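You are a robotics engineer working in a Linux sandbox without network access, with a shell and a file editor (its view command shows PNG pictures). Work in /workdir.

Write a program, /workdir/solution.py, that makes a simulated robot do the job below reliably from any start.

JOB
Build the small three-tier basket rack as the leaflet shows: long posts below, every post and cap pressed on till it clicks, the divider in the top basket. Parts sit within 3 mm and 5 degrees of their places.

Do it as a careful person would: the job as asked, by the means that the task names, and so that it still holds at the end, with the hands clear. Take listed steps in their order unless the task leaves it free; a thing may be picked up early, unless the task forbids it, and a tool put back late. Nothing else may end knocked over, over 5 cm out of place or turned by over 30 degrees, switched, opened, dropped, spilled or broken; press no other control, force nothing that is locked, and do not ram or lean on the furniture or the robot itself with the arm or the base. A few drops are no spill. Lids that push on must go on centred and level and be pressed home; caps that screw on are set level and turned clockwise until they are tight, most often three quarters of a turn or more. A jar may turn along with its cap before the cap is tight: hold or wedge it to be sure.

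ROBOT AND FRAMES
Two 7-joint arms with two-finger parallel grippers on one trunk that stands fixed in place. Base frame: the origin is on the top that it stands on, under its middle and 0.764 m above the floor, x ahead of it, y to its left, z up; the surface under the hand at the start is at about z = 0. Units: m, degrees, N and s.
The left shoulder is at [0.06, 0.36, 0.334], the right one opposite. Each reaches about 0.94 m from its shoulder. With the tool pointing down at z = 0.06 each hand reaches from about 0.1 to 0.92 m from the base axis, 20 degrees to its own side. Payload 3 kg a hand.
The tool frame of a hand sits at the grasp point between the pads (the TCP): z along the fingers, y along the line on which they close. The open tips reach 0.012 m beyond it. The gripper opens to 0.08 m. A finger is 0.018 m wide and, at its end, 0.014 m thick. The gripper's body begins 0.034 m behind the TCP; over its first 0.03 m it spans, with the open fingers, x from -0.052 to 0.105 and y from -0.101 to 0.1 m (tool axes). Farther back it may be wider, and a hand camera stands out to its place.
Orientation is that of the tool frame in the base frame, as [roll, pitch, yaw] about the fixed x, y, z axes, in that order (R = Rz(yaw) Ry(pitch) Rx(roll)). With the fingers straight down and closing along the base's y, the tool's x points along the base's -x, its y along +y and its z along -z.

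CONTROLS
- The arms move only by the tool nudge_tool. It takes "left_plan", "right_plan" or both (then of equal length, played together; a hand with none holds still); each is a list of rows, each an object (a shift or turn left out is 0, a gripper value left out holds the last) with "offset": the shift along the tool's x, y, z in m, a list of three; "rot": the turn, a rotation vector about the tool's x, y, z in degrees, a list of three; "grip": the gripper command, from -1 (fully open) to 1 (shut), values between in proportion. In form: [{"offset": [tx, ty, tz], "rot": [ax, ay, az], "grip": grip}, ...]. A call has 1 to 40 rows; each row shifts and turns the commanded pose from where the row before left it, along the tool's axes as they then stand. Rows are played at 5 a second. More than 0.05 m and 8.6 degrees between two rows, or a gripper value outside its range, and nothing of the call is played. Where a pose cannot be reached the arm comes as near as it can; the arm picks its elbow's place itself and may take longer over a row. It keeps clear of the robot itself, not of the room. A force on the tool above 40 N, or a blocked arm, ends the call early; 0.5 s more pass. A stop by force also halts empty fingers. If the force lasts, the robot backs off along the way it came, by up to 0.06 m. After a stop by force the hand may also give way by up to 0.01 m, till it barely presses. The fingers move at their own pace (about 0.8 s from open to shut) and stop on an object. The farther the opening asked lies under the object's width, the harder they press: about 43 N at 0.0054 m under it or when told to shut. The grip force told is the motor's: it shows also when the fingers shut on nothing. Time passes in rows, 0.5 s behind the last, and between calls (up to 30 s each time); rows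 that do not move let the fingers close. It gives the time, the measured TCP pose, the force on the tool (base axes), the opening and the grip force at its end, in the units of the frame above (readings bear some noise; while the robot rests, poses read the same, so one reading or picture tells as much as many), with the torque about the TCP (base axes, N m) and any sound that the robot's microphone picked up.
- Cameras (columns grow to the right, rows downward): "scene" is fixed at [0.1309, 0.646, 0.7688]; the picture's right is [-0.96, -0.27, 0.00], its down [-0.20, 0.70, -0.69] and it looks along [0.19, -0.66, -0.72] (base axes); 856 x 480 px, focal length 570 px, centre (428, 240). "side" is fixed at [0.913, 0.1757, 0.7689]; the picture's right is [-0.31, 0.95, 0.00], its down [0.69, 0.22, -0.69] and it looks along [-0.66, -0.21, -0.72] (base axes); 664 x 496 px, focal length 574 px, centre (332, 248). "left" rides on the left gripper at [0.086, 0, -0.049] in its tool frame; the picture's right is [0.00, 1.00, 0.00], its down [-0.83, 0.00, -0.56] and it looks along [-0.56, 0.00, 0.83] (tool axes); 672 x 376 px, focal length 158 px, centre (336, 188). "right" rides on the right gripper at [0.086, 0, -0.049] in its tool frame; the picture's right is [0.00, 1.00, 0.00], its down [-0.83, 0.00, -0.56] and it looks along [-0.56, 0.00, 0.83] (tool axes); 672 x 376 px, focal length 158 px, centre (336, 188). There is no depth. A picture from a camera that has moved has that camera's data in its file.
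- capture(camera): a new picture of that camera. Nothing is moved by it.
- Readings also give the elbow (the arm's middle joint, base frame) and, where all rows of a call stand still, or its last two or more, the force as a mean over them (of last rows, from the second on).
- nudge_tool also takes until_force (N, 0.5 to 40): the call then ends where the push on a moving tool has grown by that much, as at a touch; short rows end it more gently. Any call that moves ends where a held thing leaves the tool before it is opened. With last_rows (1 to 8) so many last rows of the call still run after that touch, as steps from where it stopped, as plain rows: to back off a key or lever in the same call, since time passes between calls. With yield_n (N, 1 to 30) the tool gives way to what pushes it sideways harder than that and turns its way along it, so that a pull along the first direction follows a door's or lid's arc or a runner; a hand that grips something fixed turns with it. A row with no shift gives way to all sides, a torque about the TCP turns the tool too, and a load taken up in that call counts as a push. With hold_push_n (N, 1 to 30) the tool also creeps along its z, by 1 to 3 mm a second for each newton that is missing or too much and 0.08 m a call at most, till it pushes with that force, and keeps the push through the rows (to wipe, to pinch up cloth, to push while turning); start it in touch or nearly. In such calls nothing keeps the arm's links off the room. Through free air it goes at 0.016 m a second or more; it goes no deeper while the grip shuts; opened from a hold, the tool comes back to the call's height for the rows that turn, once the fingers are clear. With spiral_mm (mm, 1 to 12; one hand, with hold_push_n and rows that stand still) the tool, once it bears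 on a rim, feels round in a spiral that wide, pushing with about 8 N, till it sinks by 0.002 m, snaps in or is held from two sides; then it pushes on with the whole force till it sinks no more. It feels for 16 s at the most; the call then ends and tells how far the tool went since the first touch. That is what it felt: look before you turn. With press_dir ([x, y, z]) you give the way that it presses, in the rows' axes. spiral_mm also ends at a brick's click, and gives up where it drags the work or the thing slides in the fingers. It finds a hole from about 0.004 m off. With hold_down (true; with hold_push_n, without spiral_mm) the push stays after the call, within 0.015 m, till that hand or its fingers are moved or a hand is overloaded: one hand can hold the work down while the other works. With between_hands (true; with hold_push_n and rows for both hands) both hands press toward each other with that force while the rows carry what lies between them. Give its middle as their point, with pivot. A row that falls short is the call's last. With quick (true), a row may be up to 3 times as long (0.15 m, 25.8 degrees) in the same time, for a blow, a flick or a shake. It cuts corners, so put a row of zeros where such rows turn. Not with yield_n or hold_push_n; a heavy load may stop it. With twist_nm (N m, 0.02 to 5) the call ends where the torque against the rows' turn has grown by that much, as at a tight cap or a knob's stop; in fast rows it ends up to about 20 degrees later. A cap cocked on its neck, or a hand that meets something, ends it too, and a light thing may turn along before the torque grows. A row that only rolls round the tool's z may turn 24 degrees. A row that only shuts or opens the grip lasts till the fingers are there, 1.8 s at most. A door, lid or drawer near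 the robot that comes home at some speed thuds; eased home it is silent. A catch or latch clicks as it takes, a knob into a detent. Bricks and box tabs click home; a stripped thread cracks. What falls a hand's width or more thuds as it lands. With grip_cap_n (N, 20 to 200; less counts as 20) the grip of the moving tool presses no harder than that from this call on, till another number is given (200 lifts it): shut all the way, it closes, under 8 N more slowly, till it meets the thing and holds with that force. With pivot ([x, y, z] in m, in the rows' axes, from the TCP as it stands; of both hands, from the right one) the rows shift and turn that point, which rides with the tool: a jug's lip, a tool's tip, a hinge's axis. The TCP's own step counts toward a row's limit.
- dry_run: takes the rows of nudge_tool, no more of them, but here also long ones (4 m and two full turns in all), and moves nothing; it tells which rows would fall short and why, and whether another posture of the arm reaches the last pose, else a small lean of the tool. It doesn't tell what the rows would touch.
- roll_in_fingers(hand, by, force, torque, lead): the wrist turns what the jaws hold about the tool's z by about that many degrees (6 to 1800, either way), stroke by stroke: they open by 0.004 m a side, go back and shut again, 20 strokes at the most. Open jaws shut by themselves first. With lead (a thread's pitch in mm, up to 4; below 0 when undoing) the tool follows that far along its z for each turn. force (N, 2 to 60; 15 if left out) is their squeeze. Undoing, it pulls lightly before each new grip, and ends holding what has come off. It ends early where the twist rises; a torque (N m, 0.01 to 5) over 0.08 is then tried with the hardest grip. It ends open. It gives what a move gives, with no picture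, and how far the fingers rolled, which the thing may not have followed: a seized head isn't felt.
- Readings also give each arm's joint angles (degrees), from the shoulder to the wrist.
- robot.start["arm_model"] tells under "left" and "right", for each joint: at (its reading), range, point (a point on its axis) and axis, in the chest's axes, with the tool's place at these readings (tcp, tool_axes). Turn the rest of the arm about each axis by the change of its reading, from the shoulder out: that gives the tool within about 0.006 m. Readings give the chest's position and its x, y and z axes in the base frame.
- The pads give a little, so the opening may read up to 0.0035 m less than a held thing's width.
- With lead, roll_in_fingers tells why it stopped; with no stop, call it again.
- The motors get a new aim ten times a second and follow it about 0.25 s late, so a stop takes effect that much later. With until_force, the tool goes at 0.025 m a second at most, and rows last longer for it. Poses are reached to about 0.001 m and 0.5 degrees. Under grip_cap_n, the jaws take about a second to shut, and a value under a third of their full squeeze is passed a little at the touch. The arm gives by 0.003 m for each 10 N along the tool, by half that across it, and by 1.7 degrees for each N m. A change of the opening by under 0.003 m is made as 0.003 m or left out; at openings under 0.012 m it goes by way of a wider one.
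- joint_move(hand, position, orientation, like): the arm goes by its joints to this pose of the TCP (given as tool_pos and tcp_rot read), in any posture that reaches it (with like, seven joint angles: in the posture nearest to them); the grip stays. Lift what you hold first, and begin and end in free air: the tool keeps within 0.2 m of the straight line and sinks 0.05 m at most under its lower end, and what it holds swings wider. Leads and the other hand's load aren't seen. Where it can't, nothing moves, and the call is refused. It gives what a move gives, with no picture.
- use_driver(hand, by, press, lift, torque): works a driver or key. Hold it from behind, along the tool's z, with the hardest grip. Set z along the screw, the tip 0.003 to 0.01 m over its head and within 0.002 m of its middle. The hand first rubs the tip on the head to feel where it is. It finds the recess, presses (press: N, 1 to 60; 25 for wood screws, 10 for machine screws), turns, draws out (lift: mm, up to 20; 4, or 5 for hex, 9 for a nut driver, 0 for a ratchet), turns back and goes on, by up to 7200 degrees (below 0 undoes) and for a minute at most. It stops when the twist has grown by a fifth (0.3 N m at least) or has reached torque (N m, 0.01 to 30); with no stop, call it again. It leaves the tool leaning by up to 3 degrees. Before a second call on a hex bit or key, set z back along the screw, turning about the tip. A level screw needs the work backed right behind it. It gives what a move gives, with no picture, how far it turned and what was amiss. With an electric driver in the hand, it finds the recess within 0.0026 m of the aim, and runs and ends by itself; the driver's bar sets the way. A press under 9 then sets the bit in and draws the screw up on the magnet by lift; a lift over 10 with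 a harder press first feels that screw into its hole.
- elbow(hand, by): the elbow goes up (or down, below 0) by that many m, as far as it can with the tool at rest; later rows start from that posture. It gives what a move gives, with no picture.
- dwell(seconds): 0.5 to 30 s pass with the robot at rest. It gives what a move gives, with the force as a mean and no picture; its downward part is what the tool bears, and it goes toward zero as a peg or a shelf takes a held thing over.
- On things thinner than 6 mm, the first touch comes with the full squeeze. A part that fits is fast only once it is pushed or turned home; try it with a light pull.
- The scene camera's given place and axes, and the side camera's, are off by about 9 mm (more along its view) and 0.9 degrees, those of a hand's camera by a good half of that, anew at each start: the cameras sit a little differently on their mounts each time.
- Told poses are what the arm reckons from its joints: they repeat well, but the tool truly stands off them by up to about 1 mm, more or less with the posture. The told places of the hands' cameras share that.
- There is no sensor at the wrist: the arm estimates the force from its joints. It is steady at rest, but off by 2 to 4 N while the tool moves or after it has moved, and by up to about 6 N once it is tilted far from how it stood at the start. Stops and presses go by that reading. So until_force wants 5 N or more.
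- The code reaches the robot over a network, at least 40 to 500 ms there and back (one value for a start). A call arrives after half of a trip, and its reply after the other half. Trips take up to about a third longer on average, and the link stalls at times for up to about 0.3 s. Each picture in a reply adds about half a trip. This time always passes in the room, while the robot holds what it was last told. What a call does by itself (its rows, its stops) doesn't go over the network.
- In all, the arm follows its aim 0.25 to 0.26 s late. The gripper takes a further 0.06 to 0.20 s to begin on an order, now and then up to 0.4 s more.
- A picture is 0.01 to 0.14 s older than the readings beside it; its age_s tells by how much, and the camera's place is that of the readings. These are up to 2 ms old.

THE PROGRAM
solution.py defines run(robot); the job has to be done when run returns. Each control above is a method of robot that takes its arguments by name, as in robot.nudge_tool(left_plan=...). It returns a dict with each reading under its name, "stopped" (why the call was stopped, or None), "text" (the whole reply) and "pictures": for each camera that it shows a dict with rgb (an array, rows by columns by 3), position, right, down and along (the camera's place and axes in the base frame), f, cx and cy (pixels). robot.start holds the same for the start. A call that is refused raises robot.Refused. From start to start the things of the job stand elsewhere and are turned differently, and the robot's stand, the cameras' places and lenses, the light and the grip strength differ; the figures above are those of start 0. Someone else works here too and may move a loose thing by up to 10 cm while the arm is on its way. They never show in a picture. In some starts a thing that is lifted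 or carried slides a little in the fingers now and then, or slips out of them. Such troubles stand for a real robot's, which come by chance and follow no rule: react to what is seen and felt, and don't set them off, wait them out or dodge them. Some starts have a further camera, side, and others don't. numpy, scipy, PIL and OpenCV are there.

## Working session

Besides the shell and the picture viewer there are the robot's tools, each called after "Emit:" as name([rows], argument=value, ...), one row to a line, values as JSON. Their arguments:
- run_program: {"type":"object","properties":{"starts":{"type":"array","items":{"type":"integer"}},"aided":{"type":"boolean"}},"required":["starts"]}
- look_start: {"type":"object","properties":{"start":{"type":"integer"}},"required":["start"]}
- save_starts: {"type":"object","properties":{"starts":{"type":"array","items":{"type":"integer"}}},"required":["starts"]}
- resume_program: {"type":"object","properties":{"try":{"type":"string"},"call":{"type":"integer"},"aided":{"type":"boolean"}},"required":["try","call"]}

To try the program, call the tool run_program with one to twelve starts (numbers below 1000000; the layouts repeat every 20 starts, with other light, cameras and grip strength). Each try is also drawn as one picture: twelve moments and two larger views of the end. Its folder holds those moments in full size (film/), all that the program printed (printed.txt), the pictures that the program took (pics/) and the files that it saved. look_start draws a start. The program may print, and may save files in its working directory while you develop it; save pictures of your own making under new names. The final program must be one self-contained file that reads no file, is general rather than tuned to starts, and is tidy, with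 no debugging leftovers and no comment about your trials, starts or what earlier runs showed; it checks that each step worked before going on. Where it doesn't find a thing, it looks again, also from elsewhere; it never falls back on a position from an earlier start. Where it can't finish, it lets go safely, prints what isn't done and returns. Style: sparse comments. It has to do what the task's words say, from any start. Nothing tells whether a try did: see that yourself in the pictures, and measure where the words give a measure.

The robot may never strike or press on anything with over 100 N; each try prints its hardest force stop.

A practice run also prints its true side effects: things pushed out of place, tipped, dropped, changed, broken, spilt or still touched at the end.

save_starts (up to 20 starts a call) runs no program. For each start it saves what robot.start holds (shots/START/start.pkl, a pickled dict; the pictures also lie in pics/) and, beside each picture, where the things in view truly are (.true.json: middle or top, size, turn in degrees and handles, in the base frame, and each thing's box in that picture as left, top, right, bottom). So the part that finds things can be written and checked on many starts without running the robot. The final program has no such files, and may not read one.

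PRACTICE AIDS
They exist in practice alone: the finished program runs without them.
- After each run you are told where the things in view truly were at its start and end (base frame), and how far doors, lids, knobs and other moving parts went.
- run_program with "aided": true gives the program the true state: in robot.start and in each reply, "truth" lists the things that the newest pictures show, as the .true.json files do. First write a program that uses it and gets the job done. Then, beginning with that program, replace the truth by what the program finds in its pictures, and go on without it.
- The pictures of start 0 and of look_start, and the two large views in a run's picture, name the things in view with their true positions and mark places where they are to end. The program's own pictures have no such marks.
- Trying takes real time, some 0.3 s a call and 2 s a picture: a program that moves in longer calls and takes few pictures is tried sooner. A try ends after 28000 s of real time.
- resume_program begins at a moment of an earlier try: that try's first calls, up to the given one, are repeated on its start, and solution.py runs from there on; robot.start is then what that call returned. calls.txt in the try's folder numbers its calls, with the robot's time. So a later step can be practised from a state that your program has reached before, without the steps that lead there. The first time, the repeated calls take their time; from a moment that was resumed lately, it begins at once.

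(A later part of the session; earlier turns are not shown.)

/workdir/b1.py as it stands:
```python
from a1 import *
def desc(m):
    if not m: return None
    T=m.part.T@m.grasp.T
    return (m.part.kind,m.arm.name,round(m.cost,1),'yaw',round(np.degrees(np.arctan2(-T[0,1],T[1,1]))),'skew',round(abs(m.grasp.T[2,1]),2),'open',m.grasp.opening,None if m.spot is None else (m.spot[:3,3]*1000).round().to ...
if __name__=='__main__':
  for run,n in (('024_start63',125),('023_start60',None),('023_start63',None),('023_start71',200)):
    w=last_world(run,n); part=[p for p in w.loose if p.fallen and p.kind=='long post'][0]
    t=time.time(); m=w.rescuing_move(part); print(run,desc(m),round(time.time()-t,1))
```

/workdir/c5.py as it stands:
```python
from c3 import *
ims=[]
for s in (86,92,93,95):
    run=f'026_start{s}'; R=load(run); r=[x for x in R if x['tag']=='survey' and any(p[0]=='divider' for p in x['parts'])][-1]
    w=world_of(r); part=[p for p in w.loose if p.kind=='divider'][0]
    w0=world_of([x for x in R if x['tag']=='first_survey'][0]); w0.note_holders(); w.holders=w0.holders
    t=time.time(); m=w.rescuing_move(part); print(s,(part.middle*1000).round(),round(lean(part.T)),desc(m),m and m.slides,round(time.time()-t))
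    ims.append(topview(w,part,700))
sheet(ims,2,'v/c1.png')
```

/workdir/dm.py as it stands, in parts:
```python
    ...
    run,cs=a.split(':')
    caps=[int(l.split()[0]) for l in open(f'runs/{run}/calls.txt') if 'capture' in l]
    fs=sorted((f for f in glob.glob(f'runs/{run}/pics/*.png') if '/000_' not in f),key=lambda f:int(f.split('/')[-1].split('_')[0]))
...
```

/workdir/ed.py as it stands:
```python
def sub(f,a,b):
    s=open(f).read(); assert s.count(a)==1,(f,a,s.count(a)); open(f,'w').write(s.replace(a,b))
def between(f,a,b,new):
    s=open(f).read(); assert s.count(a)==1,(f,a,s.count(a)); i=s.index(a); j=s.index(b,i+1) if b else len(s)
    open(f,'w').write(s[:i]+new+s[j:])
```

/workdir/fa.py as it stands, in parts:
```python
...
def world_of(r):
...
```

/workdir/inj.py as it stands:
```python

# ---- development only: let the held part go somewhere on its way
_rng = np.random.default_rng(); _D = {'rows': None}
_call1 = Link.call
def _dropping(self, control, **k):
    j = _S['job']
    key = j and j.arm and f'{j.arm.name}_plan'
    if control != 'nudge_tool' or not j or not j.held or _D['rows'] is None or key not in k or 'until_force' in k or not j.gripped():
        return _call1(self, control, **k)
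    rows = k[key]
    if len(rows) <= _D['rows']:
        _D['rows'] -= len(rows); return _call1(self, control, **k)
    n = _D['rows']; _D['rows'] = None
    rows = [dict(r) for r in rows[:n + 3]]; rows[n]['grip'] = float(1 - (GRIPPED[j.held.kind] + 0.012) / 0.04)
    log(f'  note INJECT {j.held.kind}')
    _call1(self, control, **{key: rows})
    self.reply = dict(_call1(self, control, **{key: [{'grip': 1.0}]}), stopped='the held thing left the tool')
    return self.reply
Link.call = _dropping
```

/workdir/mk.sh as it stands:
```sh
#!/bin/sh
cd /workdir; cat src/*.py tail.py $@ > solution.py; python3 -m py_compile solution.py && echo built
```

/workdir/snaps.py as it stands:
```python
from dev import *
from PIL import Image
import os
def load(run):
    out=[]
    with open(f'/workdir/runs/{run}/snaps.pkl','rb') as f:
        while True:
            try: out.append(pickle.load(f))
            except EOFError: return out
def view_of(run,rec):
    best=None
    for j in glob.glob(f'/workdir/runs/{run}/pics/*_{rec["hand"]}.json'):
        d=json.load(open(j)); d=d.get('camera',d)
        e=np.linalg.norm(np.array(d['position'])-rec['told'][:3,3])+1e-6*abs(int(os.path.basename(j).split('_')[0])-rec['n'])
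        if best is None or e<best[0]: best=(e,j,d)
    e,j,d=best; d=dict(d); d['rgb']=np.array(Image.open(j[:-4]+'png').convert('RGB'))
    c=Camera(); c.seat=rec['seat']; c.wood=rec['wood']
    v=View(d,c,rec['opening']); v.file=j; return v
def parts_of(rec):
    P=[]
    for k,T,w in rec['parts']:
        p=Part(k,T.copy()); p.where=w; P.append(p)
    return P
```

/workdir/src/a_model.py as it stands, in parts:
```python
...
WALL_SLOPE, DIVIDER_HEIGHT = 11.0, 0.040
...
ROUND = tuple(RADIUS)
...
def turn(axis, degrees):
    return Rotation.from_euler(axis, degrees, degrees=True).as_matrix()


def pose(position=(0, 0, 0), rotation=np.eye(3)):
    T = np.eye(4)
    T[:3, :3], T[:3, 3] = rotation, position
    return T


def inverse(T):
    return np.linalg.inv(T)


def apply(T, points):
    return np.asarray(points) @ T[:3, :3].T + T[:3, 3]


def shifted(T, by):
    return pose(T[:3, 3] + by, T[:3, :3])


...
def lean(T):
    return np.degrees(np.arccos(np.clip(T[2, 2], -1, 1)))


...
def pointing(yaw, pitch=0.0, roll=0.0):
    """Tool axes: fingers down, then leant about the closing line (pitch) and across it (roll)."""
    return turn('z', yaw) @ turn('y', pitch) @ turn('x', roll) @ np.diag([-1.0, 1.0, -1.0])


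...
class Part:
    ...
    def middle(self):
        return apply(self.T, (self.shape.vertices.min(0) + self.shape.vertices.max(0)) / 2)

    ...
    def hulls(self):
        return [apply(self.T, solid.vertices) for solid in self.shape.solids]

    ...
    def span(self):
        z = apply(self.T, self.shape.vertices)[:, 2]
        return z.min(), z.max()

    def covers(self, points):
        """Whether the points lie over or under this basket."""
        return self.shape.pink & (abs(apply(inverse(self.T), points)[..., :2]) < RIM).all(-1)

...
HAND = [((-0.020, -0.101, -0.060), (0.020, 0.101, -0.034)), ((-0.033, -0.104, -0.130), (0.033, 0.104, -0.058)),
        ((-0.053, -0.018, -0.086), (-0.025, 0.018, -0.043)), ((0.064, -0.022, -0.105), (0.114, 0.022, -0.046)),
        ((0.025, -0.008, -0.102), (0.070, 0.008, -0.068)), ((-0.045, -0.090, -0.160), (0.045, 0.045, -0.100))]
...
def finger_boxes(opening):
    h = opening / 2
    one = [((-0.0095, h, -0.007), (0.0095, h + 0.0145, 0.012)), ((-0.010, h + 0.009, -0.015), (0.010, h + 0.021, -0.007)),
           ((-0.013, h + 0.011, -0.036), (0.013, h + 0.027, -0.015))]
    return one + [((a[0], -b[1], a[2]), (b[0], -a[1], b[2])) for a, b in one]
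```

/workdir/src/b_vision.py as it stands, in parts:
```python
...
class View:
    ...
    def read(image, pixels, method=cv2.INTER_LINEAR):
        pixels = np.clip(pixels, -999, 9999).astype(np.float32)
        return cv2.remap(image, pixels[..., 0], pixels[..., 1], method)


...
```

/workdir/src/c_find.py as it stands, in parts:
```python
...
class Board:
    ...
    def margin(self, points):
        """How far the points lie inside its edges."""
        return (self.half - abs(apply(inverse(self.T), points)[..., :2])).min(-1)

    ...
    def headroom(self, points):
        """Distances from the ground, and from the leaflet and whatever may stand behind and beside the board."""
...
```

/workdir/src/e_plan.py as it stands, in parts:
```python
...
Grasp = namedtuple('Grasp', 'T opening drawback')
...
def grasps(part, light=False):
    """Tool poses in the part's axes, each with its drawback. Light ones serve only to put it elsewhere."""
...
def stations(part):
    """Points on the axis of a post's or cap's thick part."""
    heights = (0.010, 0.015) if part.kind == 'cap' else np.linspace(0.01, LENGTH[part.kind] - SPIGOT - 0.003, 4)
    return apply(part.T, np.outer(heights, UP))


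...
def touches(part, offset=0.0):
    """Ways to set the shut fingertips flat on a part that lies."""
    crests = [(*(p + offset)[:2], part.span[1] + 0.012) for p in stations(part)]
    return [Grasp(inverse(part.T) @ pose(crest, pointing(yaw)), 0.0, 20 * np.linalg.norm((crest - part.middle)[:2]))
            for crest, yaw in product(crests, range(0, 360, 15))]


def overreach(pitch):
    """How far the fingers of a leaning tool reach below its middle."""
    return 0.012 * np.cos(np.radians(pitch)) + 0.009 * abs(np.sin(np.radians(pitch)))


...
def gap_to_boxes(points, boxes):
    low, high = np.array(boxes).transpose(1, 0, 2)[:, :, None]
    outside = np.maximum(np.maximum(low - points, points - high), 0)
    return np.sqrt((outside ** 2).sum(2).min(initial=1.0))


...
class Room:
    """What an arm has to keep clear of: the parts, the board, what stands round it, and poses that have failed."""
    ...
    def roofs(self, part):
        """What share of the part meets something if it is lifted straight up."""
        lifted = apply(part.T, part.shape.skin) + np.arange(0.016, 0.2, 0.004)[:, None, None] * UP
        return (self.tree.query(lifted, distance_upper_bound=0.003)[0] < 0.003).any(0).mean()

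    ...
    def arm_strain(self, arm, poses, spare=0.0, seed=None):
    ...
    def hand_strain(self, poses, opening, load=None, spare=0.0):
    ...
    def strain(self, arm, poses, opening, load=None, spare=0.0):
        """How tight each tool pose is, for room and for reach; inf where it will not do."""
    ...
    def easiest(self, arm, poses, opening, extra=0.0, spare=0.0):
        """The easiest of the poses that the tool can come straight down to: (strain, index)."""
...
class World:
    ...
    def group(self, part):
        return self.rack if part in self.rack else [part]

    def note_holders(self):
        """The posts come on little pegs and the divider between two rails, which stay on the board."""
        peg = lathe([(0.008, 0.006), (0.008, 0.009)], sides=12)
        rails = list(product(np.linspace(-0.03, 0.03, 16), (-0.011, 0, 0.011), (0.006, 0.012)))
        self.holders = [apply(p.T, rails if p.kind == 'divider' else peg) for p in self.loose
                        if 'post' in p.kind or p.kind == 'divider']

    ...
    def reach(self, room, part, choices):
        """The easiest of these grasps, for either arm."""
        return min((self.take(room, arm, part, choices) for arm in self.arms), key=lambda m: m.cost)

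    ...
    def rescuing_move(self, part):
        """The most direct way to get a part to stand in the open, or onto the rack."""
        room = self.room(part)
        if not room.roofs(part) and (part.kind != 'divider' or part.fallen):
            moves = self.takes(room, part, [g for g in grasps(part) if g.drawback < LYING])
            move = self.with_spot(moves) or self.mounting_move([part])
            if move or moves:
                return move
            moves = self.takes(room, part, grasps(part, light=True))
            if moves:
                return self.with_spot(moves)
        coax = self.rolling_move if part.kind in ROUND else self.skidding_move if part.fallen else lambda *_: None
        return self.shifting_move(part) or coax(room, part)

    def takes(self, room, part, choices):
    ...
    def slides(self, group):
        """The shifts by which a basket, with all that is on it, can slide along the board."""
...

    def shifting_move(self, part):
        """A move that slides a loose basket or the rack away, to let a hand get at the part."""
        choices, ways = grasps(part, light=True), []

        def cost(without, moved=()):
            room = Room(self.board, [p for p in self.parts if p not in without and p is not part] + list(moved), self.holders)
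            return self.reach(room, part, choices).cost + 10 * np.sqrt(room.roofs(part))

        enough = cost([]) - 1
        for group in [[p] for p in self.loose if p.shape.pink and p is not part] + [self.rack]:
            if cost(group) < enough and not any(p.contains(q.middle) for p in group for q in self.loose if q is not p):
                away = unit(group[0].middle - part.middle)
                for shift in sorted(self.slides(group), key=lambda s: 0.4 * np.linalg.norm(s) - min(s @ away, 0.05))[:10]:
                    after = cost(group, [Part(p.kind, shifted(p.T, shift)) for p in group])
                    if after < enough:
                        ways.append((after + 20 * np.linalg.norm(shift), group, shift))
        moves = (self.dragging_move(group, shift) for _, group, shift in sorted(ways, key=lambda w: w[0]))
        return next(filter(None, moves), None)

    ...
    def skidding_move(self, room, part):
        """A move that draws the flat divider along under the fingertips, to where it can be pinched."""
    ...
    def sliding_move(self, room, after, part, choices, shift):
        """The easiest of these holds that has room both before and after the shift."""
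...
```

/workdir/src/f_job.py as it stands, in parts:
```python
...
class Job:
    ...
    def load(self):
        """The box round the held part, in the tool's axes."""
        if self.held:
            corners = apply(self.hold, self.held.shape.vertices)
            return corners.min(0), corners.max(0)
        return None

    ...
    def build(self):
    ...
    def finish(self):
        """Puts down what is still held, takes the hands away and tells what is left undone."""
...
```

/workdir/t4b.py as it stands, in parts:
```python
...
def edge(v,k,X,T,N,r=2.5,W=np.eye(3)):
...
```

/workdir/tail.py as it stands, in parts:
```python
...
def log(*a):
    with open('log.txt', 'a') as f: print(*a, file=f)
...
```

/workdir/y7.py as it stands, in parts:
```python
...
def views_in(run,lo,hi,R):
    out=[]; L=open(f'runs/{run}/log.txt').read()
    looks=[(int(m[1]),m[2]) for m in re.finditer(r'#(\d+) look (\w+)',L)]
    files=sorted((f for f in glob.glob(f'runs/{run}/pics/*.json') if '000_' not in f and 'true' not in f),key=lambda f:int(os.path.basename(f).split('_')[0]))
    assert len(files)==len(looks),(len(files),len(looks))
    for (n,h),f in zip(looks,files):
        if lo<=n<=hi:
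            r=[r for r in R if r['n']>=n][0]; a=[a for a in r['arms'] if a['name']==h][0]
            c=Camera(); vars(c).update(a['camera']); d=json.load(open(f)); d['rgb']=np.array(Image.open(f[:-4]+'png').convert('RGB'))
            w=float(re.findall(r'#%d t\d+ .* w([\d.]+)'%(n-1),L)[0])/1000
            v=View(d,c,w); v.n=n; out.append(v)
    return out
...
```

View /workdir/v/c1.png

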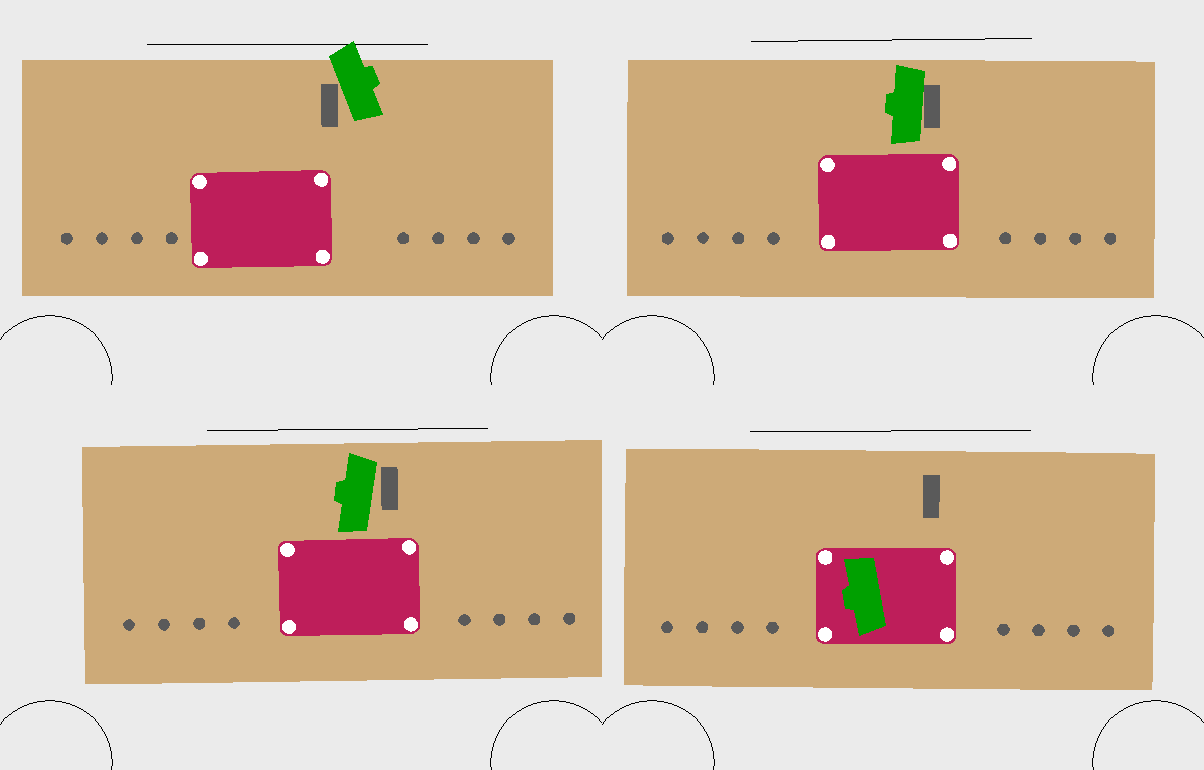

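```bash
cd /workdir && python3 - <<'E'
from ed import *
between('src/e_plan.py','def touches(part, offset=0.0):','def overreach(pitch):','''def touches(part, offset=0.0):
    """Ways to set the shut fingertips on a part that lies: flat, or else by their edge."""
    crests, found = [np.r_[(p + offset)[:2], part.span[1]] for p in stations(part)], []
    for crest, yaw, pitch in product(crests, range(0, 360, 15), (0,) if part.kind in ROUND else range(-30, 31, 10)):
        T = pose(crest, pointing(yaw, pitch)) @ pose((0.009 * np.sign(pitch), 0, -0.012))
        found.append(Grasp(inverse(part.T) @ T, 0.0, 20 * np.linalg.norm((crest - part.middle)[:2]) + abs(pitch) / 20))
    return found


''')
between('src/e_plan.py','    def skidding_move(self, room, part):','    def sliding_move(self','''    def skidding_move(self, room, part):
        """A move that draws the flat divider along under the fingertips, to where it can be pinched."""
        ways = [(self.reach(room, there, grasps(there)).cost + 10 * np.linalg.norm(shift), shift)
                for shift in self.slides([part], 0.24) for there in [Part(part.kind, shifted(part.T, shift))]
                if not room.roofs(there)]
        moves = (self.sliding_move(room, room, part, touches(part), shift)
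                 for cost, shift in sorted(ways, key=lambda w: w[0])[:10] if np.isfinite(cost))
        return next(filter(None, moves), None)

''')
between('src/e_plan.py','    def slides(self, group):','    def shifting_move(self','''    def slides(self, group, most=0.09):
        """The shifts by which a part, with all that is on it, can slide along the board."""
        others = Room(self.board, [p for p in self.parts if p not in group], self.holders)
        skin, found = np.vstack([apply(p.T, p.shape.skin) for p in group]), []
        foot = skin[skin[:, 2] < skin[:, 2].min() + 0.004]

        def gaps(shift):
            return np.array([others.tree.query(skin + shift, distance_upper_bound=0.02)[0].min(),
                             self.board.margin(foot + shift).min(), self.board.headroom(skin + shift)[1].min()])

        least = np.minimum(gaps(0.0) - 0.0005, (0.005, 0.0, 0.015))
        for way in [turn('z', yaw)[:, 0] for yaw in range(0, 360, 15)]:
            for n in range(1, round(most / 0.005) + 1):
                if (gaps(way * 0.005 * n) < least).any():
                    break
                found += [way * 0.005 * n] * (n % 3 == 0 and n > 3)
        return found

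''')
E
./mk.sh; cat >> c5.py <<'E'
room=w.room(part); print(room.roofs(part))
for g in grasps(part):
    P=part.T@g.T; local=apply(inverse(P),room.points)
    print(round(g.T[0,3],3),f"{gap_to_boxes(local,HAND)*1000:.1f}/{gap_to_boxes(local,finger_boxes(g.opening))*1000:.1f}",[room.arm_strain(a,P[None])[0].round(1) for a in w.arms])
E
python3 c5.py 0
```

```text
built
86 [484. -82.  12.] 90 ('divider', 'right', np.float64(1.9), 'yaw', 30, 'skew', np.float64(0.99), 'open', 0.0, [474.0, -118.0, 12.0], [484.0, -82.0, 12.0]) True 6
92 [451.  -0.  11.] 90 None None 18
93 [446. -74.  13.] 92 None None 24
95 [300.  60. 198.] 98 ('divider', 'right', np.float64(0.0), 'yaw', 90, 'skew', np.float64(0.2), 'open', 0.0, [305.0, -25.0, 202.0], [300.0, 60.0, 198.0]) True 2
0.0
-0.039 0.0/0.0 [np.float64(0.7), np.float64(0.3)]
-0.039 0.0/0.0 [np.float64(0.9), np.float64(0.3)]
-0.039 2.4/0.0 [np.float64(0.5), np.float64(0.2)]
-0.039 0.0/0.0 [np.float64(0.7), np.float64(0.3)]
-0.039 2.4/0.0 [np.float64(0.5), np.float64(0.2)]
-0.039 0.0/0.0 [np.float64(0.8), np.float64(0.3)]
0.039 0.0/0.0 [np.float64(1.6), np.float64(1.5)]
0.039 0.0/0.0 [np.float64(1.4), np.float64(1.1)]
0.039 0.0/0.0 [np.float64(1.7), np.float64(1.7)]
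0.039 0.0/0.0 [np.float64(1.6), np.float64(1.5)]
0.039 0.0/0.0 [np.float64(1.8), np.float64(1.7)]
0.039 0.0/0.0 [np.float64(1.4), np.float64(1.1)]
```

```bash
cd /workdir && grep -h "^take divider" runs/026_start9[0-5]/log.txt runs/026_start8[4-9]/log.txt | grep "lean 0 " | cut -c1-90; cat > c6.py <<'E'
from c3 import *
for s in (92,93):
    run=f'026_start{s}'; R=load(run); r=[x for x in R if x['tag']=='survey' and any(p[0]=='divider' for p in x['parts'])][-1]
    w=world_of(r); part=[p for p in w.loose if p.kind=='divider'][0]
    w0=world_of([x for x in R if x['tag']=='first_survey'][0]); w0.note_holders(); w.holders=w0.holders
    room=w.room(part); G=touches(part); P=np.array([part.T@g.T for g in G])
    h=room.hand_strain(P,0.0); print(s,len(P),np.isfinite(h).sum(),[np.isfinite(room.strain(a,P,0.0)).sum() for a in w.arms],[room.easiest(a,P,0.0)[0] for a in w.arms], w.board.leaflet[:3,3], len(w.slides([part],0.24)))
    for i in np.argsort(h)[:6]: print('   ',round(np.degrees(np.arctan2(-P[i][0,1],P[i][1,1]))),round(np.degrees(np.arcsin(P[i][2,0]))),h[i].round(1),[room.arm_strain(a,P[i:i+1])[0].round(1) for a in w.arms])
E
python3 c6.py 0
```

```text
take divider [452.2 -32.7  35.7] left cost 4.2 yaw -0 pitch 35 lean 0 open 16
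take divider [449.  -40.4  36.5] left cost 4.4 yaw -0 pitch 35 lean 0 open 16
take divider [ 452.6 -125.7   36.3] left cost 4.0 yaw 1 pitch 35 lean 0 open 16
take divider [446.  -32.5  36.1] right cost 3.0 yaw 0 pitch 20 lean 0 open 16
take divider [441.4 -39.6  36.2] left cost 4.0 yaw -0 pitch 35 lean 0 open 16
take divider [449.2 -40.2  36.3] left cost 4.4 yaw 0 pitch 35 lean 0 open 16
take divider [451.9 -42.3  35.6] right cost 4.2 yaw 1 pitch 35 lean 0 open 16
take divider [312.3   4.3 204.2] right cost 0.5 yaw -178 pitch 0 lean 0 open 16
take divider [449.7 -39.7  37. ] right cost 3.2 yaw 0 pitch 25 lean 0 open 16
take divider [ 444.1 -118.3   36.6] left cost 3.8 yaw 0 pitch 35 lean 0 open 16
take divider [449.8 -42.1  36. ] right cost 4.3 yaw 1 pitch 35 lean 0 open 16
take divider [448.5 -40.   36.3] right cost 4.0 yaw -0 pitch 35 lean 0 open 16
92 672 6 [np.int64(0), np.int64(0)] [np.float64(inf), np.float64(inf)] [0.54 0.02 0.  ] 68
    180 10 0.3 [np.float64(inf), np.float64(inf)]
    180 10 0.4 [np.float64(inf), np.float64(inf)]
    0 30 0.9 [np.float64(inf), np.float64(inf)]
    180 10 0.9 [np.float64(inf), np.float64(inf)]
    0 30 1.2 [np.float64(inf), np.float64(inf)]
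    0 30 1.6 [np.float64(inf), np.float64(inf)]
93 672 13 [np.int64(0), np.int64(0)] [np.float64(inf), np.float64(inf)] [ 0.54 -0.07  0.  ] 35
    180 0 0.7 [np.float64(inf), np.float64(inf)]
    180 0 0.8 [np.float64(inf), np.float64(inf)]
    180 0 0.8 [np.float64(inf), np.float64(inf)]
    180 10 0.8 [np.float64(inf), np.float64(inf)]
    180 0 0.8 [np.float64(inf), np.float64(inf)]
    180 10 0.9 [np.float64(inf), np.float64(inf)]
```

```bash
cd /workdir && python3 - <<'E'
from ed import *
sub('src/e_plan.py',"(0,) if part.kind in ROUND else range(-30, 31, 10)):","(0,) if part.kind in ROUND else range(-45, 46, 5)):")
sub('src/e_plan.py','''    """Points on the axis of a post's or cap's thick part."""
''','''    """Points on the axis of a post's or cap's thick part, or along the divider's middle."""
    if part.kind == 'divider':
        return apply(part.T, [(x, 0, DIVIDER_HEIGHT / 2) for x in (-0.02, 0, 0.02)])
''')
E
./mk.sh; python3 c6.py 0 | grep -v "^  "; python3 c5.py 0 | head -4
```

```text
built
92 1368 46 [np.int64(0), np.int64(0)] [np.float64(inf), np.float64(inf)] [0.54 0.02 0.  ] 68
93 1368 37 [np.int64(0), np.int64(0)] [np.float64(inf), np.float64(inf)] [ 0.54 -0.07  0.  ] 35
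86 [484. -82.  12.] 90 ('divider', 'right', np.float64(1.3), 'yaw', 15, 'skew', np.float64(0.99), 'open', 0.0, [474.0, -118.0, 12.0], [484.0, -82.0, 12.0]) True 6
92 [451.  -0.  11.] 90 None None 31
93 [446. -74.  13.] 92 None None 35
95 [300.  60. 198.] 98 ('divider', 'right', np.float64(0.2), 'yaw', 105, 'skew', np.float64(0.06), 'open', 0.0, [305.0, -25.0, 202.0], [300.0, 60.0, 198.0]) True 4
```

```bash
cd /workdir && python3 - <<'E'
from ed import *
sub('src/e_plan.py',"""        coax = self.rolling_move if part.kind in ROUND else self.skidding_move if part.fallen else lambda *_: None
        return self.shifting_move(part) or coax(room, part)
""","""        move = self.shifting_move(part, grasps(part, light=True))
        if move or not (part.fallen or part.kind in ROUND):
            return move
        coax = self.rolling_move if part.kind in ROUND else self.skidding_move
        return coax(room, part) or self.shifting_move(part, touches(part))
""")
sub('src/e_plan.py','''    def shifting_move(self, part):
        """A move that slides a loose basket or the rack away, to let a hand get at the part."""
        choices, ways = grasps(part, light=True), []
''','''    def shifting_move(self, part, choices):
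        """A move that slides a loose basket or the rack away, to let a hand get at the part in one of these ways."""
        ways = []
''')
sub('src/e_plan.py',"range(-45, 46, 5)):","range(-40, 41, 10)):")
E
./mk.sh; cat > c5.py <<'E'
from c3 import *
for s in (86,92,93,95):
    run=f'026_start{s}'; R=load(run); r=[x for x in R if x['tag']=='survey' and any(p[0]=='divider' for p in x['parts'])][-1]
    w=world_of(r); part=[p for p in w.loose if p.kind=='divider'][0]
    w0=world_of([x for x in R if x['tag']=='first_survey'][0]); w0.note_holders(); w.holders=w0.holders
    for k in range(4):
        t=time.time(); m=w.rescuing_move(part); print(s,(part.middle*1000).round(),round(lean(part.T)),desc(m),m and m.slides,round(time.time()-t))
        if not m or not m.slides: break
        by=(m.spot-m.part.T)[:3,3]
        for p in w.group(m.part): p.T=shifted(p.T,by)
E
python3 c5.py 0 | sed 's/np.float64//g'
```

```text
built
86 [484. -82.  12.] 90 ('divider', 'right', (1.7), 'yaw', 0, 'skew', (0.93), 'open', 0.0, [474.0, -118.0, 12.0], [484.0, -82.0, 12.0]) True 6
86 [ 484. -142.   12.] 90 ('divider', 'right', (0.1), 'yaw', 22, 'skew', (1.0), 'open', 0.052000000000000005, [474.0, -118.0, 12.0], [484.0, -142.0, 12.0]) False 0
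92 [451.  -0.  11.] 90 ('basket', 'left', (1.2), 'yaw', -90, 'skew', (0.19), 'open', 0.038, [267.0, 33.0, 220.0], [311.0, 21.0, 197.0]) True 22
92 [451.  -0.  11.] 90 ('divider', 'right', (2.0), 'yaw', -30, 'skew', (0.9), 'open', 0.0, [402.0, -200.0, 11.0], [451.0, -0.0, 11.0]) True 5
92 [ 404. -174.   11.] 90 ('divider', 'right', (0.2), 'yaw', -4, 'skew', (1.0), 'open', 0.052000000000000005, [402.0, -200.0, 11.0], [404.0, -174.0, 11.0]) False 0
93 [446. -74.  13.] 92 ('basket', 'left', (1.2), 'yaw', -89, 'skew', (0.19), 'open', 0.038, [267.0, -68.0, 221.0], [312.0, -68.0, 198.0]) True 26
93 [446. -74.  13.] 92 ('divider', 'right', (1.9), 'yaw', -30, 'skew', (0.93), 'open', 0.0, [442.0, 110.0, 14.0], [446.0, -74.0, 13.0]) True 4
93 [446. 136.  13.] 92 ('divider', 'left', (0.3), 'yaw', -8, 'skew', (1.0), 'open', 0.052000000000000005, [442.0, 110.0, 14.0], [446.0, 136.0, 13.0]) False 0
95 [300.  60. 198.] 98 ('divider', 'right', (0.2), 'yaw', 105, 'skew', (0.06), 'open', 0.0, [305.0, -25.0, 202.0], [300.0, 60.0, 198.0]) True 2
95 [300.  -0. 198.] 98 ('divider', 'right', (0.9), 'yaw', -168, 'skew', (1.0), 'open', 0.052000000000000005, [305.0, -25.0, 202.0], [300.0, -0.0, 198.0]) False 0
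```

```bash
cd /workdir && python3 - <<'E'
from ed import *
sub('src/e_plan.py',"""        others = Room(self.board, [p for p in self.parts if p not in group], self.holders)
        skin, found""","""        under = [p for p in self.parts if p.covers(group[0].middle) and p.middle[2] < group[0].span[1]]
        others = Room(self.board, [p for p in self.parts if p not in group + under], self.holders)
        skin, found""")
sub('src/e_plan.py',"""        least = np.minimum(gaps(0.0) - 0.0005, (0.005, 0.0, 0.015))
""","""        # From what it touches, it has to draw away.
        start, growth = gaps(0.0) - 0.0005, np.array([0.0005, 0, 0])
""")
sub('src/e_plan.py',"if (gaps(way * 0.005 * n) < least).any():","if (gaps(way * 0.005 * n) < np.minimum(start + n * growth, (0.005, 0.0, 0.015))).any():")
E
./mk.sh; python3 c5.py 0 | sed 's/np.float64//g'; python3 chk.py | grep -v "unused local"
```

```text
built
86 [484. -82.  12.] 90 ('divider', 'right', (1.7), 'yaw', 0, 'skew', (0.93), 'open', 0.0, [474.0, -118.0, 12.0], [484.0, -82.0, 12.0]) True 6
86 [ 484. -142.   12.] 90 ('divider', 'right', (0.1), 'yaw', 22, 'skew', (1.0), 'open', 0.052000000000000005, [474.0, -118.0, 12.0], [484.0, -142.0, 12.0]) False 0
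92 [451.  -0.  11.] 90 ('basket', 'left', (1.2), 'yaw', -90, 'skew', (0.19), 'open', 0.038, [267.0, 33.0, 220.0], [311.0, 21.0, 197.0]) True 15
92 [451.  -0.  11.] 90 ('divider', 'left', (2.6), 'yaw', 0, 'skew', (1.0), 'open', 0.0, [449.0, 214.0, 11.0], [451.0, -0.0, 11.0]) True 3
92 [451. 240.  11.] 90 ('divider', 'left', (1.4), 'yaw', -4, 'skew', (1.0), 'open', 0.052000000000000005, [449.0, 214.0, 11.0], [451.0, 240.0, 11.0]) False 0
93 [446. -74.  13.] 92 ('basket', 'left', (1.2), 'yaw', -89, 'skew', (0.19), 'open', 0.038, [267.0, -68.0, 221.0], [312.0, -68.0, 198.0]) True 26
93 [446. -74.  13.] 92 ('divider', 'right', (1.9), 'yaw', -30, 'skew', (0.93), 'open', 0.0, [442.0, 110.0, 14.0], [446.0, -74.0, 13.0]) True 5
93 [446. 136.  13.] 92 ('divider', 'left', (0.3), 'yaw', -8, 'skew', (1.0), 'open', 0.052000000000000005, [442.0, 110.0, 14.0], [446.0, 136.0, 13.0]) False 0
95 [300.  60. 198.] 98 ('divider', 'right', (0.1), 'yaw', 105, 'skew', (0.06), 'open', 0.0, [440.0, 35.0, 202.0], [300.0, 60.0, 198.0]) True 3
95 [435.  60. 198.] 98 ('divider', 'left', (0.1), 'yaw', 12, 'skew', (1.0), 'open', 0.052000000000000005, [440.0, 35.0, 202.0], [435.0, 60.0, 198.0]) False 0
undefined experiment in run
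undefined STATE in run
unused globals ['Shape', '_log', '_views']
unused methods []
unknown attrs ['_replace', 'cost', 'grasp']
```

```bash
cd /workdir && python3 - <<'E'
from ed import *
sub('src/e_plan.py',"""        under = [p for p in self.parts if p.covers(group[0].middle) and p.middle[2] < group[0].span[1]]
        others = Room(self.board, [p for p in self.parts if p not in group + under], self.holders)
""","""        others = Room(self.board, [p for p in self.parts if p not in (*group, *under)], self.holders)
""")
sub('src/e_plan.py',"def slides(self, group, most=0.09):","def slides(self, group, most=0.09, under=()):")
between('src/e_plan.py',"        ways = [(self.reach(room, there, grasps(there)).cost + 10","        moves = (self.sliding_move(room, room, part, touches(part), shift)",
"""        under, ways = [p for p in self.parts if p.covers(part.middle) and p.span[0] < part.span[0]], []
        for shift in self.slides([part], 0.24, under):
            there = Part(part.kind, shifted(part.T, shift))
            if not room.roofs(there) and all(p.covers(there.hulls[0]).all() for p in under):
                ways.append((self.reach(room, there, grasps(there)).cost + 10 * np.linalg.norm(shift), shift))
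""")
E
./mk.sh; sed -i 's/for s in (86,92,93,95)/for s in (86,95)/' c5.py; python3 c5.py 0 | sed 's/np.float64//g'; for s in 86 88 91 92 95; do grep -B3 -A2 "INJECT" runs/026_start$s/log.txt | cut -c1-100 | tail -3; done; head -5 runs/026_start86/calls.txt; ls *.py | tr '\n' ' '; grep -l "STATE" *.py
```

```text
built
86 [484. -82.  12.] 90 ('divider', 'right', (1.7), 'yaw', 0, 'skew', (0.93), 'open', 0.0, [474.0, -118.0, 12.0], [484.0, -82.0, 12.0]) True 5
86 [ 484. -142.   12.] 90 ('divider', 'right', (0.1), 'yaw', 22, 'skew', (1.0), 'open', 0.052000000000000005, [474.0, -118.0, 12.0], [484.0, -142.0, 12.0]) False 0
95 [300.  60. 198.] 98 ('divider', 'right', (0.2), 'yaw', 105, 'skew', (0.06), 'open', 0.0, [305.0, -25.0, 202.0], [300.0, 60.0, 198.0]) True 2
95 [300.  -0. 198.] 98 ('divider', 'right', (0.9), 'yaw', -168, 'skew', (1.0), 'open', 0.052000000000000005, [305.0, -25.0, 202.0], [300.0, -0.0, 198.0]) False 0
  note INJECT divider
  #949 t1525 r9 [451.3 -40.2 339.5] F[ 0.6 -0.2 -0.5] w15.0  [ 26   5   8 109  13  87  31] heard: th
  #950 t1526 r1 [451.3 -40.2 339.3] F[ 0.6 -0.2 -0.5] w0.0   
  note INJECT divider
  #943 t1317 r4 [311.2  21.2 272.5] F[ 1.1  1.4 -0.3] w15.4   
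  #944 t1318 r1 [311.2  21.1 272.5] F[ 1.2  1.4 -0.2] w0.0   
  note INJECT divider
  #835 t1426 l6 [315.8  24.5 346.3] F[-0.2  0.8 -0.4] w15.2   
  #836 t1427 l1 [315.8  24.8 346. ] F[-0.2  0.9 -0.3] w0.0   
  note INJECT divider
  #791 t1392 l6 [451.2 -40.  283.8] F[0.  1.4 0.5] w15.2   heard: thud
  #792 t1393 l1 [451.2 -40.2 283.4] F[0.3 1.3 1.2] w0.0   
  note INJECT divider
  #757 t1065 l6 [301.1  24.4 348.5] F[ 1.3 -1.8  0.1] w15.0   heard: thud
  #758 t1066 l1 [301.2  24.4 348.4] F[ 1.2 -1.8  0.1] w0.0   
1 1.3 s nudge_tool
2 3.6 s nudge_tool
3 5.9 s nudge_tool
4 7.3 s joint_move
5 8.9 s joint_move
a1.py a2.py a3.py a4.py a5.py b1.py b10.py b11.py b12.py b13.py b14.py b15.py b16.py b17.py b18.py b19.py b2.py b3.py b4.py b5.py b6.py b7.py b8.py b9.py base.py c1.py c2.py c3.py c4.py c5.py c6.py cfg.py chk.py dev.py dm.py e1.py e2.py e3.py e4.py e5.py ed.py exp.py fa.py fb.py geo.py inj.py inj2.py lg.py mont.py nd.py p1.py p2.py p3.py p_edit1.py p_edit2.py p_edit3.py p_edit4.py p_edit5.py q1.py q2.py q3.py q4.py res.py sh_.py sl.py snaps.py snaps2.py solution.py summ.py sv.py t1.py t2.py t3.py t4.py t4b.py t5.py t6.py t7.py t8.py tail.py u1.py u10.py u11.py u12.py u13.py u14.py u15.py u16.py u2.py u3.py u4.py u5.py u6.py u7.py u8.py u9.py w1.py w2.py w3.py wr.py x1.py x2.py x3.py x4.py x5.py x6.py x7.py x8.py y1.py y2.py y3.py y4.py y5.py y6.py y7.py z1.py z2.py z3.py z4.py z5.py z6.py z7.py z8.py res.py
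solution.py
tail.py
```

```bash
cd /workdir && cat res.py exp.py; python3 - <<'E'
import sys; sys.argv=['x','0']
from b1 import *
for s in (88,92):
    run=f'026_start{s}'; print([(x['n'],x['calls'],x['tag']) for x in load(run) if x['n']>(940 if s==88 else 788)][:14])
E
sed -n '965,985p' runs/026_start88/calls.txt
```

```text
# python3 res.py RUN SNAPINDEX expfile : builds solution.py that resumes from that snapshot
import sys,subprocess
from snaps import *
run,i,exp=sys.argv[1],int(sys.argv[2]),sys.argv[3]
r=load(run)[i]; r['truth']=None
if 'arms' not in r:
    st=pickle.load(open('shots/0/start.pkl','rb'))
    class L: reply=st
    r['arms']=[]
    for n in ('left','right'):
        a=Arm(L,n); d={k:x for k,x in vars(a).items() if k not in('link','camera')}; d['aim']=None; d['camera']=dict(seat=r['seat'],wood=r['wood']); r['arms'].append(d)
    r['arm']=r['hand']; r['extra']=[{} for p in r['parts']]
open('state.txt','w').write('STATE = '+repr(pickle.dumps(r,protocol=4))+'\n')
subprocess.run(['./mk.sh','state.txt',exp]); print(r['tag'],'resume at call',r['calls'])
import pickle
np.set_printoptions(precision=4,suppress=True,linewidth=170)
def run(robot):
    link=Link(robot); arms={n:Arm(link,n) for n in('left','right')}
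    def park(a): a.move(pose((0.40,0.62*a.side,0.5),pointing(30*a.side)))
    data=[]
    for a in arms.values():
        a.move(raised(a.aim,0.08)); park(a)
    for a in arms.values():
        s=-a.side
        V=[((0.38,0.22*s,0.2),(-30*s,0)),((0.38,0.22*s,0.2),(90*s,0)),((0.38,0.22*s,0.2),(210*s,0)),
           ((0.37,0,0.17),(210*s,0)),((0.37,0,0.17),(90*s,0)),((0.37,0,0.17),(-30*s,0)),((0.38,0,0.17),(0,30)),((0.32,0,0.17),(0,-15))]
        a.move(pose((0.38,0,0.35),pointing(0)))
        for p,o in V:
            T=pose(p,pointing(*o)); a.move(T)
            q,_,_,room=a.solve([T]); print(a.name,a.joints,q[0].round(0),room.round(0))
            pic=robot.capture(camera=a.name)['pictures'][a.name]; data.append((a.name,pic,a.opening))
        if a.name=='left':
            for k in range(4):
                G=pose((0.33+0.01*k,0.01*k,0.2),pointing(-50*k)); a.move(G); e=[]
                for i in range(6):
                    d=difference(G,a.T); e.append(np.r_[d[:2]*1000,np.degrees(d[5])].round(1).tolist())
                    a.play([displaced(a.aim,d)])
                print(e)
        a.move(pose((0.38,0,0.35),pointing(0))); park(a)
    pickle.dump((data,robot.start.get('truth'),link.reply.get('truth')),open('survey.pkl','wb'))
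[(956, 956, 'update'), (956, 956, 'find'), (1031, 1031, 'update'), (1031, 1031, 'find'), (1031, 1031, 'update'), (1031, 1031, 'survey'), (1051, 1051, 'sight'), (1051, 1051, 'take'), (1051, 1051, 'hand_over trouble'), (1051, 1052, 'back_off'), (1057, 1057, 'sight'), (1060, 1060, 'sight'), (1063, 1063, 'sight'), (1063, 1063, 'update')]
[(802, 802, 'update'), (802, 802, 'find'), (876, 876, 'update'), (876, 876, 'find'), (876, 876, 'update'), (876, 876, 'survey'), (876, 877, 'back_off'), (886, 886, 'update'), (886, 886, 'find'), (969, 969, 'update'), (969, 969, 'find'), (969, 969, 'update'), (969, 969, 'survey'), (969, 970, 'back_off')]
965 1355.5 s nudge_tool
966 1356.5 s joint_move
967 1358.5 s nudge_tool
968 1358.6 s capture
969 1360.7 s nudge_tool
970 1360.7 s capture
971 1363.2 s nudge_tool
972 1365.6 s nudge_tool
973 1366.6 s joint_move
974 1367.6 s nudge_tool
975 1367.7 s capture
976 1370.2 s nudge_tool
977 1371.2 s joint_move
978 1373.6 s nudge_tool
979 1374.7 s joint_move
980 1375.7 s nudge_tool
981 1375.7 s capture
982 1378.0 s nudge_tool
983 1379.1 s joint_move
984 1380.9 s nudge_tool
985 1382.0 s joint_move
```

```bash
cd /workdir && cat > res2.py <<'E'
# python3 res2.py 0 RUN N : resume from the survey snapshot with that picture number
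import sys,subprocess,re
from b1 import *
run,n=sys.argv[2],int(sys.argv[3]); R=load(run)
r=[x for x in R if x['n']==n and x['tag']=='survey'][0]; r['truth']=None
w0=world_of([x for x in R if x['tag']=='first_survey'][0]); w0.note_holders(); r['holders']=w0.holders
open('state.txt','w').write('STATE = '+repr(pickle.dumps(r,protocol=4))+'''
_S['limit'] = 3000
DROPS = {}; FORCE = lambda j: None; STOP = lambda j: False
def experiment(j):
    j.build(); j.finish()
''')
subprocess.run(['./mk.sh','inj.py','inj2.py','state.txt'])
L=open(f'runs/{run}/log.txt').read(); t=re.findall(rf'#{n-1} t(\d+)',L); print('t',t)
print([l for l in open(f'runs/{run}/calls.txt').read().splitlines() if abs(float(l.split()[1])-float(t[0]))<1.2])
E
python3 res2.py 0 026_start88 1031
```

```text
built
t ['1445']
['1030 1444.8 s nudge_tool', '1031 1444.9 s capture']
```

Emit:
resume_program(try="026_start88", call=1031, aided=true)

```text
start 88: the program ran to its end; ended at 1442 s after 0 calls; force stops 1, the hardest at 40 N; side effects: none; picture: runs/027_start88/film.png
truly, at the start (base frame, m): small footed basket middle [0.31, 0.02, 0.041], turned -90.0 degrees; small basket middle [0.41, 0.265, 0.032], turned -90.0 degrees; small basket middle [0.41, -0.225, 0.032], turned -90.0 degrees; basket divider middle [0.45, -0.04, 0.035], turned -90.0 degrees; long post middle [0.26, 0.185, 0.06], turned -90.0 degrees; long post middle [0.26, 0.235, 0.06], turned -90.0 degrees; long post middle [0.26, 0.285, 0.06], turned -90.0 degrees; long post middle [0.26, 0.335, 0.06], turned -90.0 degrees; short post middle [0.26, -0.145, 0.05], turned -90.0 degrees; short post middle [0.26, -0.195, 0.05], turned -90.0 degrees; short post middle [0.26, -0.245, 0.05], turned -90.0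 degrees; short post middle [0.26, -0.295, 0.05], turned -90.0 degrees; post cap middle [0.421, 0.01, 0.02], turned -173.0 degrees; post cap middle [0.413, -0.086, 0.02], turned 104.0 degrees; post cap middle [0.472, 0.047, 0.02], turned 26.0 degrees; post cap middle [0.489, -0.092, 0.02], turned 108.0 degrees
truly, at the end (base frame, m): small footed basket middle [0.229, 0.009, 0.077], turned -172.0 degrees; small basket middle [0.217, 0.101, 0.075], turned -172.0 degrees; small basket middle [0.433, 0.06, 0.032], turned -164.0 degrees; basket divider middle [0.525, 0.039, 0.057], turned 113.0 degrees; long post middle [0.134, 0.068, 0.132], turned -172.0 degrees; long post middle [0.306, 0.092, 0.132], turned -173.0 degrees; long post middle [0.306, 0.091, 0.022], turned 7.0 degrees; long post middle [0.134, 0.067, 0.022], turned -172.0 degrees; short post middle [0.223, 0.153, 0.02], turned 139.0 degrees; short post middle [0.122, 0.152, 0.124], turned -151.0 degrees; short post middle [0.495, 0.167, 0.017], turned -65.0 degrees; short post middle [0.115, 0.159, 0.008], turned 9.0 degrees; post cap middle [0.367, 0.108, 0.066], turned 49.0 degrees; post cap middle [0.259, -0.066, 0.02], turned 0.0 degrees; post cap middle [0.371, -0.065, 0.02], turned -13.0 degrees; post cap middle [0.271, 0.046, 0.018], turned 32.0 degrees
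Traceback (most recent call last):
  File "solution.py", line 2249, in run
    try: experiment(restore(robot, pickle.loads(STATE))) if 'STATE' in globals() else _run(robot)
                    ~~~~~~~^^^^^^^^^^^^^^^^^^^^^^^^^^^^
  File "solution.py", line 2195, in restore
    j.link.call('dwell', seconds=0.5)
    ~~~~~~~~~~~^^^^^^^^^^^^^^^^^^^^^^
  File "solution.py", line 2259, in _dropping
    key = j and j.arm and f'{j.arm.name}_plan'
                ^^^^^
AttributeError: 'Job' object has no attribute 'arm'

cpu 3 calls 1031
```

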